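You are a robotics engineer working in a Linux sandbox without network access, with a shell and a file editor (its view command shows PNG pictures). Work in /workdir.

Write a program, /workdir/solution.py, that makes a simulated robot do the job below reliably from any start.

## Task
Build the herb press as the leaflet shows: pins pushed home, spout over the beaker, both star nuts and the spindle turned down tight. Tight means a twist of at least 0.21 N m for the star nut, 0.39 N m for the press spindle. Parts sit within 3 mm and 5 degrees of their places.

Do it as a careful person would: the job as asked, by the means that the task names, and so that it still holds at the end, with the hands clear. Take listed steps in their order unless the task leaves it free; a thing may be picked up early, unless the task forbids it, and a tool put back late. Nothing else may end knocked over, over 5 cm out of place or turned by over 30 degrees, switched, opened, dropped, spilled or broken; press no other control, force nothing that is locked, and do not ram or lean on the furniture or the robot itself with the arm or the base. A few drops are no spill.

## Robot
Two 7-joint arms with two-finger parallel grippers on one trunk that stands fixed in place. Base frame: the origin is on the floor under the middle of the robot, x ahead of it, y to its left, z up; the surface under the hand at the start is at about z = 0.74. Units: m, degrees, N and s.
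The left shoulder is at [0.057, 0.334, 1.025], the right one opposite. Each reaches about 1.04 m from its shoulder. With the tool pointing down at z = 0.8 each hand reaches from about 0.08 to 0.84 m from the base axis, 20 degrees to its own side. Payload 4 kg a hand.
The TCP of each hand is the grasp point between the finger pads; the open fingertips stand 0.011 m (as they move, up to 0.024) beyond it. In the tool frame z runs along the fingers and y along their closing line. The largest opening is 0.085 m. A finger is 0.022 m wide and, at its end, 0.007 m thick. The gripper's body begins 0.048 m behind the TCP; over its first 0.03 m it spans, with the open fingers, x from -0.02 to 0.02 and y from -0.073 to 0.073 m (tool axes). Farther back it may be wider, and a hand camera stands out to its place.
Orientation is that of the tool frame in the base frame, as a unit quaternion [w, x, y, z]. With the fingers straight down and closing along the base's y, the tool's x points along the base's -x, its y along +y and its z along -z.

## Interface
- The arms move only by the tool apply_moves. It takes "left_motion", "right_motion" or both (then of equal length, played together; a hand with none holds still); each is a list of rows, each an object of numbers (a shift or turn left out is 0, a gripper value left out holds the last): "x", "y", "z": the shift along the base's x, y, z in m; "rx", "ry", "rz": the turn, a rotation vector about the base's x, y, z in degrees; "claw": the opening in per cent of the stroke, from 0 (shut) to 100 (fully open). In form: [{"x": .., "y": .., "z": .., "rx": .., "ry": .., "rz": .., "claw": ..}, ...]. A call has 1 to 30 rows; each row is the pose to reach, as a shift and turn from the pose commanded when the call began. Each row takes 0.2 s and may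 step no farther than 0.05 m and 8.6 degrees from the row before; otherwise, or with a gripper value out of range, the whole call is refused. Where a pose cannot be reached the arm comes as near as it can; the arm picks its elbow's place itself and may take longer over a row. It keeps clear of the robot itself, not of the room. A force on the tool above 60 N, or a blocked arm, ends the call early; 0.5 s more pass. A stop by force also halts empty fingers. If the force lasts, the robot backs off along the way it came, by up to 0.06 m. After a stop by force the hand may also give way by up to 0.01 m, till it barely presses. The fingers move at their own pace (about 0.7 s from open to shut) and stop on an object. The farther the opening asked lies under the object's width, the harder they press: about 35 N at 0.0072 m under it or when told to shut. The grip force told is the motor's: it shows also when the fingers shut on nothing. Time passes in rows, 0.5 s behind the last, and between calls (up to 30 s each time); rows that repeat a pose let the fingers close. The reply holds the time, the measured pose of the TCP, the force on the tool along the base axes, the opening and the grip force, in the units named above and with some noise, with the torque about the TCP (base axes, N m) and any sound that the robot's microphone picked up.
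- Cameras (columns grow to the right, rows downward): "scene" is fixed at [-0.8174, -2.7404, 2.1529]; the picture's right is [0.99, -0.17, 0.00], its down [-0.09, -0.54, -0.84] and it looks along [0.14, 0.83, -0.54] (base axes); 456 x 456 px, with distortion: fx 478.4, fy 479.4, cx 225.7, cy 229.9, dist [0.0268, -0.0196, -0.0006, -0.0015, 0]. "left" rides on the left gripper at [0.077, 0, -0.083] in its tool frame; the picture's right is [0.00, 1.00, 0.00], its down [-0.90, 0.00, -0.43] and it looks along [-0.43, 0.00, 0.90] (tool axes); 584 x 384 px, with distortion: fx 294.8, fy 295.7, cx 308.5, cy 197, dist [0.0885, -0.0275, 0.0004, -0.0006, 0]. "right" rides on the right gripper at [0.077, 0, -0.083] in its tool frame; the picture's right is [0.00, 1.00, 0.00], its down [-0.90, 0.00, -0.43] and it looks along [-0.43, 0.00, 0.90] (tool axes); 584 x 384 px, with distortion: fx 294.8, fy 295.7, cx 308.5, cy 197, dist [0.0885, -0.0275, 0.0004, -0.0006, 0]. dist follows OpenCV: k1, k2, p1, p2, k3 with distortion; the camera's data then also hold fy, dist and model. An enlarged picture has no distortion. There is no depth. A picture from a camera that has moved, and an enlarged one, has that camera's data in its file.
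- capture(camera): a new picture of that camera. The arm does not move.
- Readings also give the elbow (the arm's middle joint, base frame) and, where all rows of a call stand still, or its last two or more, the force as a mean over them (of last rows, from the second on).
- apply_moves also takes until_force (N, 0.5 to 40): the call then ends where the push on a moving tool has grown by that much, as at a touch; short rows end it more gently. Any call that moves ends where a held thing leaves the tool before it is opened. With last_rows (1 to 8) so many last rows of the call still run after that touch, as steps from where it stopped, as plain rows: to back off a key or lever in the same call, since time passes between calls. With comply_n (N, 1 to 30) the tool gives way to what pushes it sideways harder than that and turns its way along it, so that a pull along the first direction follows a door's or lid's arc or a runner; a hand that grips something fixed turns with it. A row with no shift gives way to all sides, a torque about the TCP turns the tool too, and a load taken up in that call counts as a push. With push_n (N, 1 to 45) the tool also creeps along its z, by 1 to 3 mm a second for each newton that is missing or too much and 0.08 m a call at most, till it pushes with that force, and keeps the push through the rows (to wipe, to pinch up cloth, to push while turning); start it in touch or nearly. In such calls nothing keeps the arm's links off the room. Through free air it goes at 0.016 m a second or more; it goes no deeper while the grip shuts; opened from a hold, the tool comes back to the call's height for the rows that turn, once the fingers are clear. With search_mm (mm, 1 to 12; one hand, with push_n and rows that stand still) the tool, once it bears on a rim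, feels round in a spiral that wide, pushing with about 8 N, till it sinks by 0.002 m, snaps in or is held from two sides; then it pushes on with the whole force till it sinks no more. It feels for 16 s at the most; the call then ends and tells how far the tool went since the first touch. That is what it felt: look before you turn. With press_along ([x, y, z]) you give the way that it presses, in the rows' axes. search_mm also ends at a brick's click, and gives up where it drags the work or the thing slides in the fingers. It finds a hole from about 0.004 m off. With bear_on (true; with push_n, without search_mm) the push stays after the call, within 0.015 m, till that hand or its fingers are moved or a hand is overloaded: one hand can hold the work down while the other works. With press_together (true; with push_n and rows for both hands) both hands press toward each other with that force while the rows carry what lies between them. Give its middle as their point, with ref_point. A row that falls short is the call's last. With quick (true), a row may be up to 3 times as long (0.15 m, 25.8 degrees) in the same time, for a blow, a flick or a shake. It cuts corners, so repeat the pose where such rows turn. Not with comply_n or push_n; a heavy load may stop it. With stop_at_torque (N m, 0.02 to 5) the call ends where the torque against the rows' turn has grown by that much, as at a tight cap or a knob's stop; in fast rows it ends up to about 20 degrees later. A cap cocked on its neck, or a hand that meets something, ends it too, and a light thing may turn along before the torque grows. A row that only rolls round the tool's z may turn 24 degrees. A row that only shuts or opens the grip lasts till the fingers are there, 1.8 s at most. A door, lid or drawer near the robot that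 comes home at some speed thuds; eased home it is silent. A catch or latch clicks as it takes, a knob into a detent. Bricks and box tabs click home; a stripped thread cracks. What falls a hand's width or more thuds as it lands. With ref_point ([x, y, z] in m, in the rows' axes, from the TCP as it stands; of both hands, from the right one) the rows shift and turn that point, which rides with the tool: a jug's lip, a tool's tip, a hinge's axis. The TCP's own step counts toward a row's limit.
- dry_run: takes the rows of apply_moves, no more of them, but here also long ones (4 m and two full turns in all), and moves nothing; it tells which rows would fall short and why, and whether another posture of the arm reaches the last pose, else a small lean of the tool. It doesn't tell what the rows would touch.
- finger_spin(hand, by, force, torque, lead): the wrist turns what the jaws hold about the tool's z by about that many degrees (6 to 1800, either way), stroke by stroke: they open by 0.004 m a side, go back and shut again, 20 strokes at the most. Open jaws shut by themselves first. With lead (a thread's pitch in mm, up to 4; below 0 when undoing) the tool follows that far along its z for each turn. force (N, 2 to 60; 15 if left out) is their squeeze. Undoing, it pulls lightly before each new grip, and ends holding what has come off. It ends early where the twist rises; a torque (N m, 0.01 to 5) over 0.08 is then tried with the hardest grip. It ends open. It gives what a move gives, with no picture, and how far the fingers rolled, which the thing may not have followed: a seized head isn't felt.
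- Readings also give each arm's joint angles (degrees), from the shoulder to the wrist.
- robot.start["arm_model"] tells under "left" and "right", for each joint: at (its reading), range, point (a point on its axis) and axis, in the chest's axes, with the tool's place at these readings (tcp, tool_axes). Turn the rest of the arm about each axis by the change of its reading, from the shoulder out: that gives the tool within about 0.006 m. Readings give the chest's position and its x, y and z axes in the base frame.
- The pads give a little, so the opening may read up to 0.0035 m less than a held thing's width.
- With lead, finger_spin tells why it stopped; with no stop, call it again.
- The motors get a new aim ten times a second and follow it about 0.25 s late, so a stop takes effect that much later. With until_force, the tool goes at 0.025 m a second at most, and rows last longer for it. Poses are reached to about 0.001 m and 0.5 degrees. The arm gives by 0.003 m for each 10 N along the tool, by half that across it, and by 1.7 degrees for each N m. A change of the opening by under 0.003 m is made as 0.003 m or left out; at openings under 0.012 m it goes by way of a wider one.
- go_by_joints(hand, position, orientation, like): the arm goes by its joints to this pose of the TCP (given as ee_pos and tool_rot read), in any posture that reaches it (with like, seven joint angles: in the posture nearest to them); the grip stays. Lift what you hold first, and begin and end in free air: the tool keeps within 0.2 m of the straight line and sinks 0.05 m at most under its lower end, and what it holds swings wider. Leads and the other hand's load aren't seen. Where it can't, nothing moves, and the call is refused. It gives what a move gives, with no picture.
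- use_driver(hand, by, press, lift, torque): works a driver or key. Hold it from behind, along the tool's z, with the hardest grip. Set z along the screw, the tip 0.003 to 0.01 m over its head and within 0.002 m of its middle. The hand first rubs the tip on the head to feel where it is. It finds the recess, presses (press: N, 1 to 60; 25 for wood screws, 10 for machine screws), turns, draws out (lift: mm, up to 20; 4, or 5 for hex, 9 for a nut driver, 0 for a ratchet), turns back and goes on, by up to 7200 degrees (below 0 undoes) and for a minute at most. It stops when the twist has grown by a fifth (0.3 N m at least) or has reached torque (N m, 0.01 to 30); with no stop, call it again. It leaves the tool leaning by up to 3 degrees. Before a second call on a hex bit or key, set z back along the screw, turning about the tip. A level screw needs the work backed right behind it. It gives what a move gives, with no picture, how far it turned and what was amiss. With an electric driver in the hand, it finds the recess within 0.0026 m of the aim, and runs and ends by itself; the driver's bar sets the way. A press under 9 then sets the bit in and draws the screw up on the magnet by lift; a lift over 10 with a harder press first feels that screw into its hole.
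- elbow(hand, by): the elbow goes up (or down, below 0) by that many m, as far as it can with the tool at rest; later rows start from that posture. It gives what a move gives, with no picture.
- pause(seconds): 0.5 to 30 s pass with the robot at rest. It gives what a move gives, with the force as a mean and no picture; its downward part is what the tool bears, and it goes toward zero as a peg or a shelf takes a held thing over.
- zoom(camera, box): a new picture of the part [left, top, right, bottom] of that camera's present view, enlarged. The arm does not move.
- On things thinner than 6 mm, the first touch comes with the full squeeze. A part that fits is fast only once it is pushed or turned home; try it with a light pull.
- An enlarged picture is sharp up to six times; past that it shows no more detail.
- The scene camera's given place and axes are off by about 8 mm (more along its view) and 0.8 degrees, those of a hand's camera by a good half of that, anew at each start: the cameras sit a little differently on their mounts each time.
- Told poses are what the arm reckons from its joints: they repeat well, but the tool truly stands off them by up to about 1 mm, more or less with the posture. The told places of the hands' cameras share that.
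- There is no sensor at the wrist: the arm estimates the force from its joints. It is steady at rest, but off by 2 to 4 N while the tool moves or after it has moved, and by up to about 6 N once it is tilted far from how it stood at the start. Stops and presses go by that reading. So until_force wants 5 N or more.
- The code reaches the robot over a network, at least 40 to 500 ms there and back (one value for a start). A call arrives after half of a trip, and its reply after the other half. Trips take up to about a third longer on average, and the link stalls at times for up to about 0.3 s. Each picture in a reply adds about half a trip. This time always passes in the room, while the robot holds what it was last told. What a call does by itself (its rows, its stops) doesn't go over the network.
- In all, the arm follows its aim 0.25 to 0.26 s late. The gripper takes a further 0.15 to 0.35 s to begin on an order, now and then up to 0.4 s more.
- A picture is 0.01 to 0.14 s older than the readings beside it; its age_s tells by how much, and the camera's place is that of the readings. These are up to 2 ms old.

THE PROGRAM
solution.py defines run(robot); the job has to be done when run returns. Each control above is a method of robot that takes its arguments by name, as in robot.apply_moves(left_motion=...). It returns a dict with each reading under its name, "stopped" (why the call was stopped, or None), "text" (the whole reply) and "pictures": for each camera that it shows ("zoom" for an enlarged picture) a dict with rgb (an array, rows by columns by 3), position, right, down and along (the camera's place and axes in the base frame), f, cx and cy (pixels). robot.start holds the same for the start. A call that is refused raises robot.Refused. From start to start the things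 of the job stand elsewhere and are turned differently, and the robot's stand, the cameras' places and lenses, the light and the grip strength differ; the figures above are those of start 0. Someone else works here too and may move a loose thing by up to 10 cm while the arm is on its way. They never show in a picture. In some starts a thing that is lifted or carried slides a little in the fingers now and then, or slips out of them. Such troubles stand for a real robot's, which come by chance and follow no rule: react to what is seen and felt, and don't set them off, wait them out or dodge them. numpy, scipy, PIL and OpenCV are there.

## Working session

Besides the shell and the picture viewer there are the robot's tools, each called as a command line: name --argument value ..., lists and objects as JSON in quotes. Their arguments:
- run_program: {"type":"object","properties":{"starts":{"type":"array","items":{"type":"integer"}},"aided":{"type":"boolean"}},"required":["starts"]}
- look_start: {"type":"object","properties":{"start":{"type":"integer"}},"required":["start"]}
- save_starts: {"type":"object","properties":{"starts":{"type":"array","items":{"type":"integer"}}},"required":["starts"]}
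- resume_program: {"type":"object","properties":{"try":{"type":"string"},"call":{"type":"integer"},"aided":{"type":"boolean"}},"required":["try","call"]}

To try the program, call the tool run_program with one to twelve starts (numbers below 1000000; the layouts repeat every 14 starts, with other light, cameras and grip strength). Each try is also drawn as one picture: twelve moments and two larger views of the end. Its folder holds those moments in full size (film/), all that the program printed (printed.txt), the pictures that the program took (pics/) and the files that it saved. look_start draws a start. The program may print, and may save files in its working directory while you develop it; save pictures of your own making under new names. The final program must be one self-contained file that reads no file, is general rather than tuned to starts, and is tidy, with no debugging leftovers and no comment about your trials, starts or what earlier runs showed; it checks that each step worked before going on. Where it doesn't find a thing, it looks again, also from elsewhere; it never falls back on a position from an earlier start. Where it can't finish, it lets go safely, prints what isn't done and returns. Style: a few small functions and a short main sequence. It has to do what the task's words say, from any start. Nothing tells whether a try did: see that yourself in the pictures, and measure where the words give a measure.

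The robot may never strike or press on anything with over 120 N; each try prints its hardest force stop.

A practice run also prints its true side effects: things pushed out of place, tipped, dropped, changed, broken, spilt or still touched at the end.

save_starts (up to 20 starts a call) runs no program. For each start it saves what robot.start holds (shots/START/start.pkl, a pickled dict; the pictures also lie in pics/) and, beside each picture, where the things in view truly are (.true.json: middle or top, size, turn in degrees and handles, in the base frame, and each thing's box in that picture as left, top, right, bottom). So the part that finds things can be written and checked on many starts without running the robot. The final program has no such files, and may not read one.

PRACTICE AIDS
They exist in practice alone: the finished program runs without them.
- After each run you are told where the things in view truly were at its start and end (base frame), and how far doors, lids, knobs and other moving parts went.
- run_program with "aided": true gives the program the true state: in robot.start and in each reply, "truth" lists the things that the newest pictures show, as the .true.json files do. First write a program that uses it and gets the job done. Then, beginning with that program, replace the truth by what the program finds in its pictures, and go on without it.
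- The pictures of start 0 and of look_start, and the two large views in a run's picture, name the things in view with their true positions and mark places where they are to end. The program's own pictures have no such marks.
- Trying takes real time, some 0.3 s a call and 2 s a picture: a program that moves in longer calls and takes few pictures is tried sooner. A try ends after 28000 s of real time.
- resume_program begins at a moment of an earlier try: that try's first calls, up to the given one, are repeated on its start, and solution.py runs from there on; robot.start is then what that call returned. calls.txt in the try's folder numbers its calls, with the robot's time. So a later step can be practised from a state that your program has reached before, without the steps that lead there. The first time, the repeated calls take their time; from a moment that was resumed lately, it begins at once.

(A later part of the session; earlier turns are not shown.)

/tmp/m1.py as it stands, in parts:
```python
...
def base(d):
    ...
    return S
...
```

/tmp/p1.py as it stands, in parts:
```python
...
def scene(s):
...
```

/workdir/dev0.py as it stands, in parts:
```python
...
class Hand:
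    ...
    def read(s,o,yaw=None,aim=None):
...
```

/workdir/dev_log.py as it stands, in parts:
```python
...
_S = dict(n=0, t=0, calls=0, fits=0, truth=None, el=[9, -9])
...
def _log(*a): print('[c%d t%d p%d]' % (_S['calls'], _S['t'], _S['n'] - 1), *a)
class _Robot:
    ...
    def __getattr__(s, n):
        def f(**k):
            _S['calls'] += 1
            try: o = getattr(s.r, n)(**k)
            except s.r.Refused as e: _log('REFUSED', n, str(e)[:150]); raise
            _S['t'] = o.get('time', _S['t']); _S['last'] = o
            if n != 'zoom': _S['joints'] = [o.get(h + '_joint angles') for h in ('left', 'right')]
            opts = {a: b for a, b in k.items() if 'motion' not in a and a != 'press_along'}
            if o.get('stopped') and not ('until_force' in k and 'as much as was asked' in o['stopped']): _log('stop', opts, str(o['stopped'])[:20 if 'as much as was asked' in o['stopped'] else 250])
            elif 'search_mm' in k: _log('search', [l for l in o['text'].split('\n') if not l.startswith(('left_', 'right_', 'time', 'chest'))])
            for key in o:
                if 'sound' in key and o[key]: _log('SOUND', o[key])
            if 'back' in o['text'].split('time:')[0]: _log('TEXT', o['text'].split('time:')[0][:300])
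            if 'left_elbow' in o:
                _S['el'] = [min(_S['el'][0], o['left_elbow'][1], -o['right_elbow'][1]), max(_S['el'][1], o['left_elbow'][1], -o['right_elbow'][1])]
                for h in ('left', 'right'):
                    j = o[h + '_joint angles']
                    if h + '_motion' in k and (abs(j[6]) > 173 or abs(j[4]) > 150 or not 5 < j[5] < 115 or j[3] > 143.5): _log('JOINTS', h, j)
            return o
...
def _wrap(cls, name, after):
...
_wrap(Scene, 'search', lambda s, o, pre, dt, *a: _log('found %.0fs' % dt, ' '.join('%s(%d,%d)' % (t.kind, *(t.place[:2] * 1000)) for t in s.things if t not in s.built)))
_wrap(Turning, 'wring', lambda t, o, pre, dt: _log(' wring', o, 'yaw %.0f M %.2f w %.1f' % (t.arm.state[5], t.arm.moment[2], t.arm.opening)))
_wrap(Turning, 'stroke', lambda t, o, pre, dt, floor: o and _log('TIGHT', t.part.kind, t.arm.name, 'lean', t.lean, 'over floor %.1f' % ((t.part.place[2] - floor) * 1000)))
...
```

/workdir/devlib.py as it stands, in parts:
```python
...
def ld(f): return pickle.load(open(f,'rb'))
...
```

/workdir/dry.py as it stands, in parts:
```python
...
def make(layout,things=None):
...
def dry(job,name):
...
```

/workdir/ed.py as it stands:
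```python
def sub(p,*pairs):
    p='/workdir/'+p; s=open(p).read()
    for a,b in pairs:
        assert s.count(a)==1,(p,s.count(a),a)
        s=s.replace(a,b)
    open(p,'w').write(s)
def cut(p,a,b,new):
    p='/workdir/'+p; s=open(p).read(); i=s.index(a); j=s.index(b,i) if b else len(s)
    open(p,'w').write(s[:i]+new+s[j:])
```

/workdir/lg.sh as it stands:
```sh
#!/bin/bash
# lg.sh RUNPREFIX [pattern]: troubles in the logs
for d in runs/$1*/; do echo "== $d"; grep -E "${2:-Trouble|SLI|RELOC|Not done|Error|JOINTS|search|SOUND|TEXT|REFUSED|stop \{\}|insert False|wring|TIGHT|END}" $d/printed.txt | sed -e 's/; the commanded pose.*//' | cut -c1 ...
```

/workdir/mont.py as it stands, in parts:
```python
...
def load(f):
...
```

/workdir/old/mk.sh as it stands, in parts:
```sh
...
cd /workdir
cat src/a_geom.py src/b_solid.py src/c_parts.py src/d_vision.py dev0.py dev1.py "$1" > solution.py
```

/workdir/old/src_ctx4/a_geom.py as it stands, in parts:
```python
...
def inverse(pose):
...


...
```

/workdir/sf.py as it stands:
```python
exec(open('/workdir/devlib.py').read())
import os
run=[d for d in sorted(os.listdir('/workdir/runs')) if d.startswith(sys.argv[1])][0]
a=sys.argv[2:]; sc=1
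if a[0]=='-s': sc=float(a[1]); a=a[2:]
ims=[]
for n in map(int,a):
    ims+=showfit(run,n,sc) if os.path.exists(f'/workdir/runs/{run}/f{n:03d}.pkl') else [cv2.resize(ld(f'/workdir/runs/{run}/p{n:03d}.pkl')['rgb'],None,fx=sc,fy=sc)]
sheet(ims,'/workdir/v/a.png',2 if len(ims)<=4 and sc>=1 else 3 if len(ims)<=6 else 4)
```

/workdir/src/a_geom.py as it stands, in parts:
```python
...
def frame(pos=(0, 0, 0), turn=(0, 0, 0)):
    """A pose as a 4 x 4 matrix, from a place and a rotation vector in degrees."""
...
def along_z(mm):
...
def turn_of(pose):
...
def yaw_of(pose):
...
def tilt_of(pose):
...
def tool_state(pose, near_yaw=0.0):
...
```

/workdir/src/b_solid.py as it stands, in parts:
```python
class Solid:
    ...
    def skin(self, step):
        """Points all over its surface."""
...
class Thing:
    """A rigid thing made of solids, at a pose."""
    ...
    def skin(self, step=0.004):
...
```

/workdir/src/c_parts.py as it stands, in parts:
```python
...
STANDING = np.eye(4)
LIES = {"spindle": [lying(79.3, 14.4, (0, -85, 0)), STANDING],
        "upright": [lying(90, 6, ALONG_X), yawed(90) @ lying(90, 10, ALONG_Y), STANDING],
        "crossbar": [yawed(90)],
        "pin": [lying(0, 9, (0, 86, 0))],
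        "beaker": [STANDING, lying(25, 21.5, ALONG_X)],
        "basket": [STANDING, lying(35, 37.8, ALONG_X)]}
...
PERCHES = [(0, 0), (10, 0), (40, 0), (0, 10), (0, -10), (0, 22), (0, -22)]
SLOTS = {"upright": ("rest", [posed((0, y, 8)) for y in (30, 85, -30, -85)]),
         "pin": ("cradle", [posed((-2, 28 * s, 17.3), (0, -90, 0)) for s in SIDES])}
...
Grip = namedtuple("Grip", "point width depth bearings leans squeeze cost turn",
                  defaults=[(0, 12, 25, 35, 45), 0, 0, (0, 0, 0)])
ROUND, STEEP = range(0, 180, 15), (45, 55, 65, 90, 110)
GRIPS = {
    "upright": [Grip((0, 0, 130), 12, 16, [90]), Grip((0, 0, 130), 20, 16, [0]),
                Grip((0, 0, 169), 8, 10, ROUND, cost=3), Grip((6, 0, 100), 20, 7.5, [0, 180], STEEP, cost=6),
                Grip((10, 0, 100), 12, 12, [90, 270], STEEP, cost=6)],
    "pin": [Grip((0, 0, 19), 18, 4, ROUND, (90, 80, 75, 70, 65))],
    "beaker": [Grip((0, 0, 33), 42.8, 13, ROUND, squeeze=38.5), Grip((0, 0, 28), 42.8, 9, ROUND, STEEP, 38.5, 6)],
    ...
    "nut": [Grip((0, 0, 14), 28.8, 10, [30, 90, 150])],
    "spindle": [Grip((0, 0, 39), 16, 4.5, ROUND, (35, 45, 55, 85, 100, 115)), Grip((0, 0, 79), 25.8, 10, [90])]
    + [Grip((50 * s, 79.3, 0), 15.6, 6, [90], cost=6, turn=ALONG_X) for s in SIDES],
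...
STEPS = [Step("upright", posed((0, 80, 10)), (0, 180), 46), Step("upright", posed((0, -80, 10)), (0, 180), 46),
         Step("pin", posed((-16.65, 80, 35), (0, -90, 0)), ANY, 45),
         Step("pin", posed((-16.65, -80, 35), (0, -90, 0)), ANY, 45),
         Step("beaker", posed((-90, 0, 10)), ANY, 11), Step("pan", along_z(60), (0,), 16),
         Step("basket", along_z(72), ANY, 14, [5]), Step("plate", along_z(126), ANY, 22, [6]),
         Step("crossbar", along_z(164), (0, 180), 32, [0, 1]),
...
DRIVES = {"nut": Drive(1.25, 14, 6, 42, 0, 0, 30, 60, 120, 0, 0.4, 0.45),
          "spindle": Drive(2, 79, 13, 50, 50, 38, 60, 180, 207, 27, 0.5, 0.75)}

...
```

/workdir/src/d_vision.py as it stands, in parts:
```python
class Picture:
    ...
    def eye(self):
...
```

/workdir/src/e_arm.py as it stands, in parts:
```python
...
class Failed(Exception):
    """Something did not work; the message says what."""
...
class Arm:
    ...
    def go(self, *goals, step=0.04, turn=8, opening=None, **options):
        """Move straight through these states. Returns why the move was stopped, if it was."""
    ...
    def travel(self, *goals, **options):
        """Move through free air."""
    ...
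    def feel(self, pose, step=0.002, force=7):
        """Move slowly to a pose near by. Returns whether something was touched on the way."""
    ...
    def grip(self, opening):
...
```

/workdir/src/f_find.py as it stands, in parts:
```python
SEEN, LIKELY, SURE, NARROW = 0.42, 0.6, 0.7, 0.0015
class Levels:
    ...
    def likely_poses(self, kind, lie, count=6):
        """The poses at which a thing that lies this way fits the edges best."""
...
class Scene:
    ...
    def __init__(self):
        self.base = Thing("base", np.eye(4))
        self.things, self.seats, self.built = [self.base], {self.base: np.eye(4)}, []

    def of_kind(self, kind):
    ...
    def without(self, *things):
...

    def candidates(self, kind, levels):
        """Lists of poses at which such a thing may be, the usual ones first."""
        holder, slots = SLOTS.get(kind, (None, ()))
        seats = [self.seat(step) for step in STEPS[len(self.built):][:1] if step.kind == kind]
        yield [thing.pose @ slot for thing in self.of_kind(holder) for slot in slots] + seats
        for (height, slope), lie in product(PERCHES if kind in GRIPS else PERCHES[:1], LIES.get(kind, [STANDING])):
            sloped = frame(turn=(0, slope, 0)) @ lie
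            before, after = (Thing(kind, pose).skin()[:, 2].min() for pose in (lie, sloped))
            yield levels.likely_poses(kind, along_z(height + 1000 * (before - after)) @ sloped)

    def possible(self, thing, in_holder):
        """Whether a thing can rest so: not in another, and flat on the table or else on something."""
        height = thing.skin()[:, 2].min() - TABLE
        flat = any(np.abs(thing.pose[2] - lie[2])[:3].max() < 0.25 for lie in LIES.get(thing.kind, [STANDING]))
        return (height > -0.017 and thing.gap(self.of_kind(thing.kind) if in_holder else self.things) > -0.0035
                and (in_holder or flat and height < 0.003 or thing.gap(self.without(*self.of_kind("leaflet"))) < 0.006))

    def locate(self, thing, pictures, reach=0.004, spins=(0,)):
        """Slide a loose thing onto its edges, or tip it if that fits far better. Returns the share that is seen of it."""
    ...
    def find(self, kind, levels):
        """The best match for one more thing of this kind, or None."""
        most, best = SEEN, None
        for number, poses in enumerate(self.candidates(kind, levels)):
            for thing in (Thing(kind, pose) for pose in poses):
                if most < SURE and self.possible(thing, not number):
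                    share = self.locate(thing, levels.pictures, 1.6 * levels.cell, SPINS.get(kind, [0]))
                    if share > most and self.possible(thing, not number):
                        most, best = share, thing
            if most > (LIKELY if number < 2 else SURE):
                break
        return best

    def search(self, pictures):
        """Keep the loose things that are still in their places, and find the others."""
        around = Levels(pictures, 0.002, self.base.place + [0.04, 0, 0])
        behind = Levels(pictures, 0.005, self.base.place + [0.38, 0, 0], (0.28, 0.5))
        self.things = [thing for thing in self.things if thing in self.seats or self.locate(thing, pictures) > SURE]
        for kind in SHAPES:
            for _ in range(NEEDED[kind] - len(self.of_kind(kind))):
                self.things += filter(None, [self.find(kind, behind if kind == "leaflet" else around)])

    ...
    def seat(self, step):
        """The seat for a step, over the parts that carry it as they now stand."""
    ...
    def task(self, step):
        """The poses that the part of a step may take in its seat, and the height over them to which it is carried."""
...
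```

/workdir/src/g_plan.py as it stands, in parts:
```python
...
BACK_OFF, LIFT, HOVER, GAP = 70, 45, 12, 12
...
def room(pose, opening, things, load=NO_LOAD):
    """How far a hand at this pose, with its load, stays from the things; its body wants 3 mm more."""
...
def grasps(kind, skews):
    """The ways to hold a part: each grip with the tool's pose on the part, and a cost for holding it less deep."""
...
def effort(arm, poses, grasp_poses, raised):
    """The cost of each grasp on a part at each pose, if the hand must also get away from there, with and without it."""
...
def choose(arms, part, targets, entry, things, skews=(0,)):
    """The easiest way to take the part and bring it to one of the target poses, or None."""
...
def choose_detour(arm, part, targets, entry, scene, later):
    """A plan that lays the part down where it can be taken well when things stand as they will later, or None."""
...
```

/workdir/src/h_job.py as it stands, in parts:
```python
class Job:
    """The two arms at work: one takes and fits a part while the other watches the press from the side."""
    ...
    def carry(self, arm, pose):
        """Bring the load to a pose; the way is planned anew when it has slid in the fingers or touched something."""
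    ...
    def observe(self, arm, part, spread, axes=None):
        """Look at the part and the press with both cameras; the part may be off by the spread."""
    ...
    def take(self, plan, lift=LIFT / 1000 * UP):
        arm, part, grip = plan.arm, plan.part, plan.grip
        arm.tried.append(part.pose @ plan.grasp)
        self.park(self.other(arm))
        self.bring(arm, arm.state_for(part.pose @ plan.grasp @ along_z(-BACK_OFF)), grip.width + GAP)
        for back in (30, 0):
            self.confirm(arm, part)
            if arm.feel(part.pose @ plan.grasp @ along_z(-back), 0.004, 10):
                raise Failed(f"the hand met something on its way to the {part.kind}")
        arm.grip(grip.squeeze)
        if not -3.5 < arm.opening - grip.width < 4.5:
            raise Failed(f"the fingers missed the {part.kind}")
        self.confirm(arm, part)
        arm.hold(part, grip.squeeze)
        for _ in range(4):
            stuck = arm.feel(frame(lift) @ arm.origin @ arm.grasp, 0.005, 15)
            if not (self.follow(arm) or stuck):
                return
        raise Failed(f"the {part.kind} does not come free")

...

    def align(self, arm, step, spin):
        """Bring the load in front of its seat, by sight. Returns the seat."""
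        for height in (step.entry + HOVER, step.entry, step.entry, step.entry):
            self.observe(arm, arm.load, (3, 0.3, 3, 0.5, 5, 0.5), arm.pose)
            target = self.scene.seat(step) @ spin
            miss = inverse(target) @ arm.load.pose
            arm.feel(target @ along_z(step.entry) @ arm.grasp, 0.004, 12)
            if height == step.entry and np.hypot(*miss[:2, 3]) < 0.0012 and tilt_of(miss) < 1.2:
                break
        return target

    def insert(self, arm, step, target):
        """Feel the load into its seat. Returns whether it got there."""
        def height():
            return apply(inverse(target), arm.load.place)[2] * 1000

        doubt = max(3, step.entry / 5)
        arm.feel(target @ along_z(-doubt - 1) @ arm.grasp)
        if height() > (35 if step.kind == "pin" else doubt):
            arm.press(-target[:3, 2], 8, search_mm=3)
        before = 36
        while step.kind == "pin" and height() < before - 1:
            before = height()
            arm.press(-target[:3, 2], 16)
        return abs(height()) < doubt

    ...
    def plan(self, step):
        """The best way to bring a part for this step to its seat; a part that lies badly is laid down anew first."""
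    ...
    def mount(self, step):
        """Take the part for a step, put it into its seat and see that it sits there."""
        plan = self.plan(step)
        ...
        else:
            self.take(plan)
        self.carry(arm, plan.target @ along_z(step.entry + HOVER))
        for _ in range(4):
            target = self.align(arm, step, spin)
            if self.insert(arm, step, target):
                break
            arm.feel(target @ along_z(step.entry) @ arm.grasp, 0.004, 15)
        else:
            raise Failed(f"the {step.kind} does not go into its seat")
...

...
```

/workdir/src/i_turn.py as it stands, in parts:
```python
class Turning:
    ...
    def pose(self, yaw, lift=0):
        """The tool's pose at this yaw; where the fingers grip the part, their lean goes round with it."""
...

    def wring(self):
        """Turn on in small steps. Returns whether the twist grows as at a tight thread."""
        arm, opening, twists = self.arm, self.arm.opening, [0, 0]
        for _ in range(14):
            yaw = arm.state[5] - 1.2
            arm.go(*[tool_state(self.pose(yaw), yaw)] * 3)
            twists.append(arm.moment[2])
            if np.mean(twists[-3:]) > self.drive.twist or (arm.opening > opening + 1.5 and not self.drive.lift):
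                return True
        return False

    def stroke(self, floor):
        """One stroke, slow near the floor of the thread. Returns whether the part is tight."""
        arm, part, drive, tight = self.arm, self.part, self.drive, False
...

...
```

```bash
cd /workdir && ./lg.sh 032 "Trouble|SLI|RELOC|Not done|Error|JOINTS|search|SOUND|TEXT|REFUSED|insert False|wring|END" 140
```

```text
== runs/032_start3/
[c144 t241 p23] RELOCATED pan [ 752.12 -260.83] -> [ 703.15 -305.44] cpu 35
[c178 t308 p31] RELOCATED spindle [759.64  11.13] -> [ 504.38 -395.33] cpu 9
[c447 t668 p103] SLID pan [ 2.1  0.7  8.6  2.9 -1.1  1.8] t since lift 19
Trouble: the plate is not where it was.
Trouble: the fingers missed the plate.
Not done: plate, crossbar, nut, nut, spindle
[c914 t1408 p186] END elbows [0.0649, 0.6] cpu 194
== runs/032_start42/
[c139 t222 p22] SLID spindle [-0.8 -0.1  3.   0.1 -5.1 -0.3] t since lift 14
[c153 t240 p25] RELOCATED spindle [546.08 409.98] -> [372.   309.53] cpu 13
[c208 t322 p40] search ["left joints allow a turn about the tool's z of: [140.0, -280.0]", 'the left tool went since the first touch: [0.000
[c208 t322 p40]  insert False [-0.3 -0.7 45.1  0.5 -0.2 -0.5] F [-1.  -1.9  5.9]
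[c413 t588 p96] SLID beaker [ 0.2 -0.1  9.3 -0.5 -0.2  0. ] t since lift 15
Trouble: the crossbar is not where it was.
[c661 t931 p156] SLIP crossbar at [373.  71. 768.] from [372.  72. 740.] w 0.0 t since lift 2
Trouble: the crossbar has slipped out of the fingers.
[c967 t1487 p192]  wring True yaw 157 M 0.78 w 28.8
[c1172 t1865 p209]  wring False yaw 145 M 0.09 w 28.8
[c1184 t1889 p209]  wring True yaw 195 M 0.57 w 28.8
[c1370 t2291 p226]  wring True yaw 140 M 0.77 w 51.2
[c1384 t2308 p228] END elbows [0.113, 0.574] cpu 164
== runs/032_start45/
[c139 t282 p23] RELOCATED pan [ 751.74 -260.41] -> [ 702.26 -304.38] cpu 35
[c152 t322 p26] SLIP spindle at [759.  13. 787.] from [759.  13. 747.] w 0.0 t since lift 3
Trouble: the spindle has slipped out of the fingers.
[c242 t522 p42] RELOCATED spindle [761.68  24.64] -> [495.23 413.41] cpu 9
[c899 t1849 p174]  wring True yaw 195 M 0.54 w 28.5
[c1114 t2326 p191]  wring True yaw -164 M 0.65 w 28.9
[c1122 t2337 p193] RELOCATED spindle [495.23 413.41] -> [495.23 413.41] cpu 3
Trouble: no hand can take the spindle as it lies.
[c1164 t2415 p201] RELOCATED spindle [495.01 413.28] -> [495.01 413.28] cpu 3
[c1202 t2486 p209] RELOCATED spindle [494.32 414.37] -> [494.32 414.37] cpu 4
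[c1238 t2555 p217] RELOCATED spindle [495.05 413.64] -> [495.05 413.64] cpu 4
[c1277 t2629 p225] RELOCATED spindle [494.91 413.28] -> [494.91 413.28] cpu 4
[c1502 t3181 p248]  wring True yaw -225 M 0.83 w 54.0
[c1517 t3207 p250] END elbows [0.104, 0.5861] cpu 235
== runs/032_start55/
[c146 t250 p23] RELOCATED crossbar [829.38 307.26] -> [509.45 349.02] cpu 6
[c662 t963 p157]  wring False yaw 89 M 0.10 w 28.4
[c787 t1236 p157]  wring True yaw 203 M 0.52 w 29.2
[c1047 t1800 p176]  wring True yaw -163 M 0.73 w 28.8
[c1244 t2229 p193]  wring False yaw 122 M -0.04 w 54.0
[c1248 t2233 p193]  wring True yaw 119 M 1.99 w 51.2
[c1264 t2253 p195] END elbows [0.12, 0.54] cpu 128
```

View /workdir/runs/032_start55/film.png

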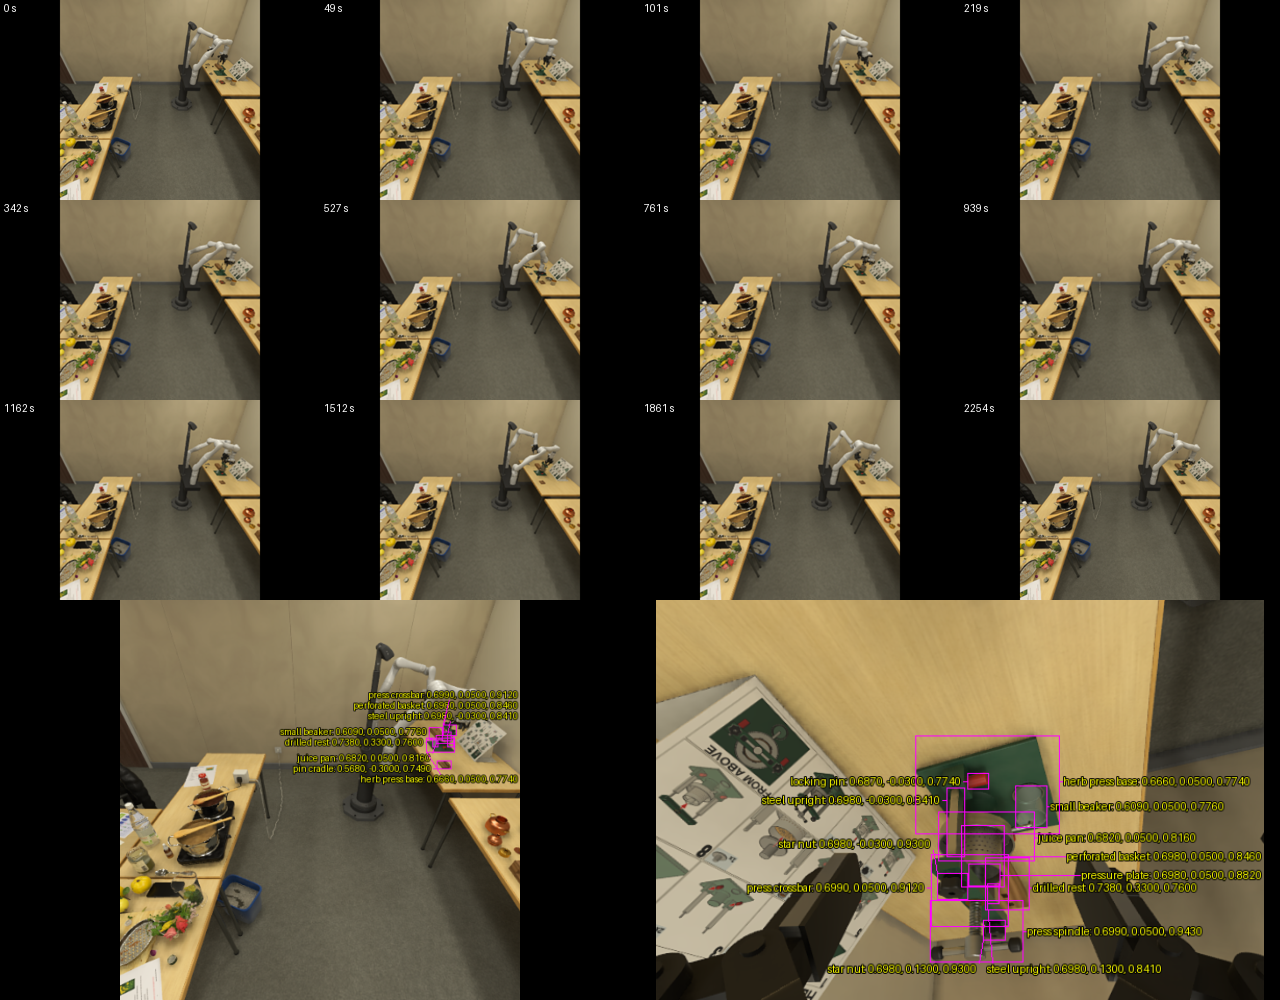

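```bash
cd /workdir && grep -E "^\[c(19[0-9]|2[0-2][0-9]) " runs/032_start42/printed.txt | cut -c1-330; sed -n '1228,1250p' runs/032_start55/calls.txt | cut -c1-200; cat > /tmp/x.py <<'E'
exec(open('/workdir/dry.py').read().split("if __name__")[0])
f=ld('runs/032_start45/f192.pkl'); L=f['after']+f['others']; job=make(3,L); S=job.scene
S.built=S.things[1:12]; S.seats.update({t:inverse(S.base.pose)@t.pose for t in S.built})
part=S.of_kind('spindle')[0]; print(part.place,yaw_of(part.pose),turn_of(part.pose))
_route=route
def route(*a):
    r=_route(*a); print('route',a[0].name,a[1].round(2),a[2].round(2),r is not None); return r
p=choose(job.arms,part,*S.task(STEPS[11]),S.things); print(p and p.cost)
print('detour')
for arm in job.arms: print(choose_detour(arm,part,*S.task(STEPS[11]),S,S.things) is not None)
E
python3 /tmp/x.py | head -40
```

```text
[c190 t292 p34]  observe 0.89 base 0.93 [-0.1 -1.3 -1.3  0.7 -0.1 -0.1] base [597.79  99.59] -0.04
[c195 t295 p36]  observe 0.89 base 0.92 [-0.1  2.9  4.1  1.1 -0.2  0.2] base [598.02  99.7 ] -0.08
[c200 t299 p38]  observe 0.85 base 0.92 [ 0.8  3.1  2.4  0.9 -0.5 -0.1] base [598.26  99.71] -0.13
[c205 t302 p40]  observe 0.83 base 0.92 [ 0.2  2.8  1.   1.4 -0.1 -0. ] base [598.05  99.85] -0.15
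[c208 t322 p40] search ["left joints allow a turn about the tool's z of: [140.0, -280.0]", 'the left tool went since the first touch: [0.0008, 0.0017, -0.0001]']
[c208 t322 p40]  insert False [-0.3 -0.7 45.1  0.5 -0.2 -0.5] F [-1.  -1.9  5.9]
[c213 t325 p42]  observe 0.79 base 0.92 [ 0.2  1.3 -4.7  0.8 -0.2 -0.2] base [598.16  99.73] -0.13
[c218 t329 p44]  observe 0.89 base 0.91 [-0.8 -4.4 -0.9 -1.9  0.3  0.2] base [597.8   99.65] -0.11
[c223 t332 p46]  observe 0.91 base 0.92 [ 0.1 -1.3  1.4 -0.5  0.   0. ] base [597.58  99.67] -0.11
[c228 t336 p48]  observe 0.91 base 0.92 [-0.1 -0.3 -0.1 -0.   0.   0.1] base [598.01  99.67] -0.02
1228 2202.2 s apply_moves
1229 2206.6 s apply_moves
1230 2210.5 s apply_moves
1231 2211.7 s apply_moves
1232 2212.8 s apply_moves
1233 2214.0 s apply_moves
1234 2215.2 s apply_moves
1235 2217.1 s apply_moves
1236 2218.2 s apply_moves
1237 2219.4 s apply_moves
1238 2221.1 s apply_moves
1239 2222.8 s apply_moves
1240 2223.7 s apply_moves
1241 2225.4 s apply_moves
1242 2226.6 s apply_moves
1243 2227.8 s apply_moves
1244 2229.5 s apply_moves
1245 2230.4 s apply_moves
1246 2231.5 s apply_moves
1247 2232.7 s apply_moves
1248 2233.9 s apply_moves
1249 2234.9 s apply_moves
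1250 2235.9 s apply_moves
[0.5  0.41 0.75] 49.44529056618732 [ 80.53 -49.1   79.11]
None
detour
False
False
```

```bash
cd /workdir && python3 sf.py 032_start42 35 39 && cat > /tmp/x.py <<'E'
exec(open('/workdir/dry.py').read().split("if __name__")[0])
f=ld('runs/032_start45/f192.pkl'); L=f['after']+f['others']; job=make(3,L); S=job.scene
S.built=S.things[1:12]; S.seats.update({t:inverse(S.base.pose)@t.pose for t in S.built})
part=S.of_kind('spindle')[0]; print(part.pose.round(3),part.skin()[:,2].min())
grips,poses,costs=grasps('spindle',(0,)); T,entry=S.task(STEPS[11]); others=S.without(part)
for arm in job.arms:
    a=effort(arm,part.pose[None],poses,(along_z(45)@part.pose)[None])[0]; b=effort(arm,T,poses,T@along_z(entry)).min(0)
    print(arm.name,np.isfinite(a).sum(),np.isfinite(b).sum(),np.isfinite(a+b).sum())
    for g in np.argsort(a+b+costs)[:14]:
        if np.isfinite(a+b)[g]: P=part.pose@poses[g]; print(grips[g].width,round(a[g],1),round(b[g],1),costs[g],tool_state(P)[2:].round(3),[round(room(P,w,o)*1000,1) for w,o in ((grips[g].width,others),(grips[g].width+GAP,others+[part]))])
E
python3 /tmp/x.py | head -40
```

```text
[[ 0.12 -0.94  0.32  0.49]
 [ 0.14 -0.3  -0.94  0.41]
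 [ 0.98  0.15  0.09  0.74]
 [ 0.    0.    0.    1.  ]] 0.7360997519623503
left 213 468 84
16 4.0 5.1 0.0 [  0.76  39.24   8.09 111.31] [-1000, -1000]
16 4.1 5.1 0.0 [  0.76  35.67  19.02 104.53] [-1000, -1000]
16 6.4 3.1 0.0 [  0.76  48.5   11.94 111.95] [-1000, -1000]
16 4.0 5.1 0.4 [  0.77  39.24   8.09 111.31] [-1000, -1000]
16 4.1 5.1 0.4 [  0.77  35.67  19.02 104.53] [-1000, -1000]
16 6.4 3.1 0.4 [  0.76  48.5   11.94 111.95] [-1000, -1000]
16 2.3 7.6 0.0 [  0.77  29.93   4.38 110.72] [-1000, -1000]
16 4.0 5.1 0.8 [  0.77  39.24   8.09 111.31] [-1000, -1000]
16 2.4 7.6 0.0 [  0.77  25.93  16.59 105.36] [-1000, -1000]
16 4.9 5.1 0.0 [  0.76  43.74  -2.46 118.18] [-1000, -1000]
16 6.9 3.1 0.0 [  0.76  52.46   3.05 120.34] [-1000, -1000]
16 4.2 5.1 0.8 [  0.77  35.67  19.02 104.53] [-1000, -1000]
16 7.1 3.1 0.0 [  0.76  45.48  21.23 103.64] [-1000, -1000]
16 6.4 3.1 0.8 [  0.76  48.5   11.94 111.95] [-1000, -1000]
right 0 480 0
```

View /workdir/v/a.png

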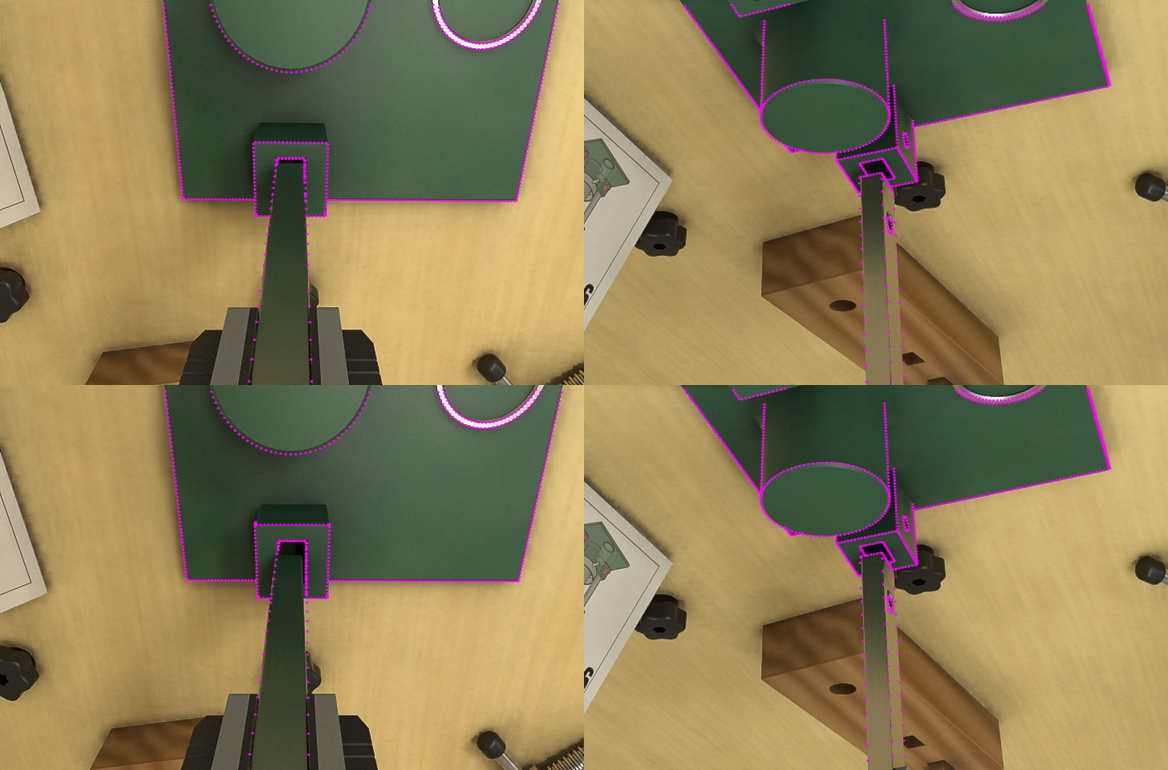

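```bash
cd /workdir && python3 - <<'E'
from ed import *
cut('src/f_find.py','    def candidates(self','    def possible(self','''    def candidates(self, kind, levels):
        """Lists of poses for such a thing, the usual ones first; with each, whether a seat or holder is there, and the
        share that is enough."""
        holder, slots = SLOTS.get(kind, (None, ()))
        yield [thing.pose @ slot for thing in self.of_kind(holder) for slot in slots], True, LIKELY
        for number, ((height, slope), lie) in enumerate(product(PERCHES, LIES.get(kind, [STANDING]))):
            sloped = frame(turn=(0, slope, 0)) @ lie
            before, after = (Thing(kind, pose).skin()[:, 2].min() for pose in (lie, sloped))
            poses = levels.likely_poses(kind, along_z(height + 1000 * (before - after)) @ sloped)
            yield poses, False, SURE if number else LIKELY if kind in GRIPS else 0
            if not number and self.handled and self.handled.kind == kind:
                yield [self.handled.pose, self.seat(STEPS[len(self.built)])], True, SURE

''')
sub('src/f_find.py',("for number, poses in enumerate(self.candidates(kind, levels)):","for poses, in_holder, enough in self.candidates(kind, levels):"),
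("if most < SURE and self.possible(thing, not number):","if most < SURE and self.possible(thing, in_holder):"),
("share > most and self.possible(thing, not number):","share > most and self.possible(thing, in_holder):"),
("if most > (LIKELY if number < 2 else SURE):","if most > enough:"),
("self.things, self.seats, self.built = [self.base], {self.base: np.eye(4)}, []","self.things, self.seats, self.built, self.handled = [self.base], {self.base: np.eye(4)}, [], None"),
('''        """Keep the loose things that are still in their places, and find the others."""''','''        """Keep the loose things that are still in their places; find the others anew, and the one last handled."""'''),
("        self.things = [thing for thing in self.things if thing in self.seats or self.locate(thing, pictures) > SURE]\n",
 "        self.things = [thing for thing in self.things\n                       if thing in self.seats or thing is not self.handled and self.locate(thing, pictures) > SURE]\n"))
sub('src/h_job.py',("        arm.tried.append(part.pose @ plan.grasp)\n","        arm.tried.append(part.pose @ plan.grasp)\n        self.scene.handled = part\n"),
("        self.carry(arm, plan.target @ along_z(step.entry + HOVER))\n        for _ in range(4):\n            target = self.align(arm, step, spin)\n            if self.insert(arm, step, target):\n                break\n            arm.feel(target @ along_z(step.entry) @ arm.grasp, 0.004, 15)\n",
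 "        self.carry(arm, plan.target @ along_z(step.entry + HOVER))\n        for height in step.entry + HOVER + np.array([0, 8, -6, 4]):\n            target = self.align(arm, step, spin, height)\n            if self.insert(arm, step, target):\n                break\n            arm.feel(target @ along_z(step.entry + HOVER) @ arm.grasp, 0.004, 15)\n"))
cut('src/h_job.py','    def align(self','    def insert(self','''    def align(self, arm, step, spin, height):
        """Bring the load to this height in front of its seat, by sight. Returns the seat."""
        for _ in range(4):
            self.observe(arm, arm.load, (3, 0.3, 3, 0.5, 5, 0.5), arm.pose)
            target = self.scene.seat(step) @ spin
            miss = inverse(target @ along_z(height)) @ arm.load.pose
            arm.feel(target @ along_z(height) @ arm.grasp, 0.004, 12)
            if np.linalg.norm(miss[:3, 3] * [1, 1, 0.3]) < 0.0015 and tilt_of(miss) < 1.2:
                break
        return target

''')
sub('src/c_parts.py',("Grip((0, 0, 39), 16, 4.5, ROUND, (35, 45, 55, 85, 100, 115)), Grip((0, 0, 79), 25.8, 10, [90])]","Grip((0, 0, 39), 16, 4.5, [*ROUND, 5, 10, 170, 175], (35, 45, 55, 85, 100, 115)),\n                Grip((0, 0, 79), 25.8, 10, [90])]"))
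cut('src/i_turn.py','    def wring(self','    def stroke(self','''    def wring(self):
        """Turn on in small steps. Returns whether the twist grows as at a tight thread."""
        arm, opening, before = self.arm, self.arm.opening, 0
        for _ in range(20):
            yaw = arm.state[5] - 0.8
            arm.go(*[tool_state(self.pose(yaw), yaw)] * 3)
            wedged = arm.opening > opening + 1.5 and not self.drive.lift
            if min(arm.moment[2], max(before, arm.moment[2] - 0.25)) > self.drive.twist or wedged:
                return True
            before = arm.moment[2]
        return False

''')
sub('src/c_parts.py',("180, 207, 27, 0.5, 0.75)","180, 207, 27, 0.5, 0.65)"))
sub('dev_log.py',("_wrap(Turning, 'wring', lambda t, o, pre, dt: _log(' wring', o, 'yaw %.0f M %.2f w %.1f' % (t.arm.state[5], t.arm.moment[2], t.arm.opening)))",
"_wrap(Turning, 'wring', lambda t, o, pre, dt: _log(' wring', o, t.part.kind, ' '.join('%.2f' % m[t.arm.side < 0] for m in _S['M'][-8:]), 'w %.1f' % t.arm.opening))"),
("            if n != 'zoom': _S['joints']","            if n == 'apply_moves': _S['M'] = _S.get('M', [])[-20:] + [(o['left_moment'][2], o['right_moment'][2])]\n            if n != 'zoom': _S['joints']"))
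E
cat > t/drop.py <<'E'

# ---- dev: lets chosen parts fall after the lift; only some steps
import random as _random
_take = Job.take
_todo = dict(DROPS)
def take(job, plan, *a):
    _take(job, plan, *a); arm = plan.arm
    if plan.part.kind in _todo:
        dx, dy, dz, tilt = _todo.pop(plan.part.kind); s = arm.state + [0, 0, dz, 0, 0, 0]
        arm.travel(s, s + [dx, dy * arm.side, 0, tilt, 0, 0], step=0.012); _log('DROP', plan.part.kind); arm.grip(85); arm.load = None
        raise Failed('dropped')
Job.take = take
STEPS[:] = [STEPS[k] for k in ONLY]
Job.prepare = lambda job: None
E
printf '\nDROPS = {"upright": (0.004, 0, 0.003, 0), "pin": (0.0, 0.02, 0.01, 0), "beaker": (0, 0, 0.02, 25)}; ONLY = [0, 1, 2, 4]\n' > t/cfg.py; ./mk.sh dev_log.py t/cfg.py t/drop.py
```

```text
1406 solution.py
```

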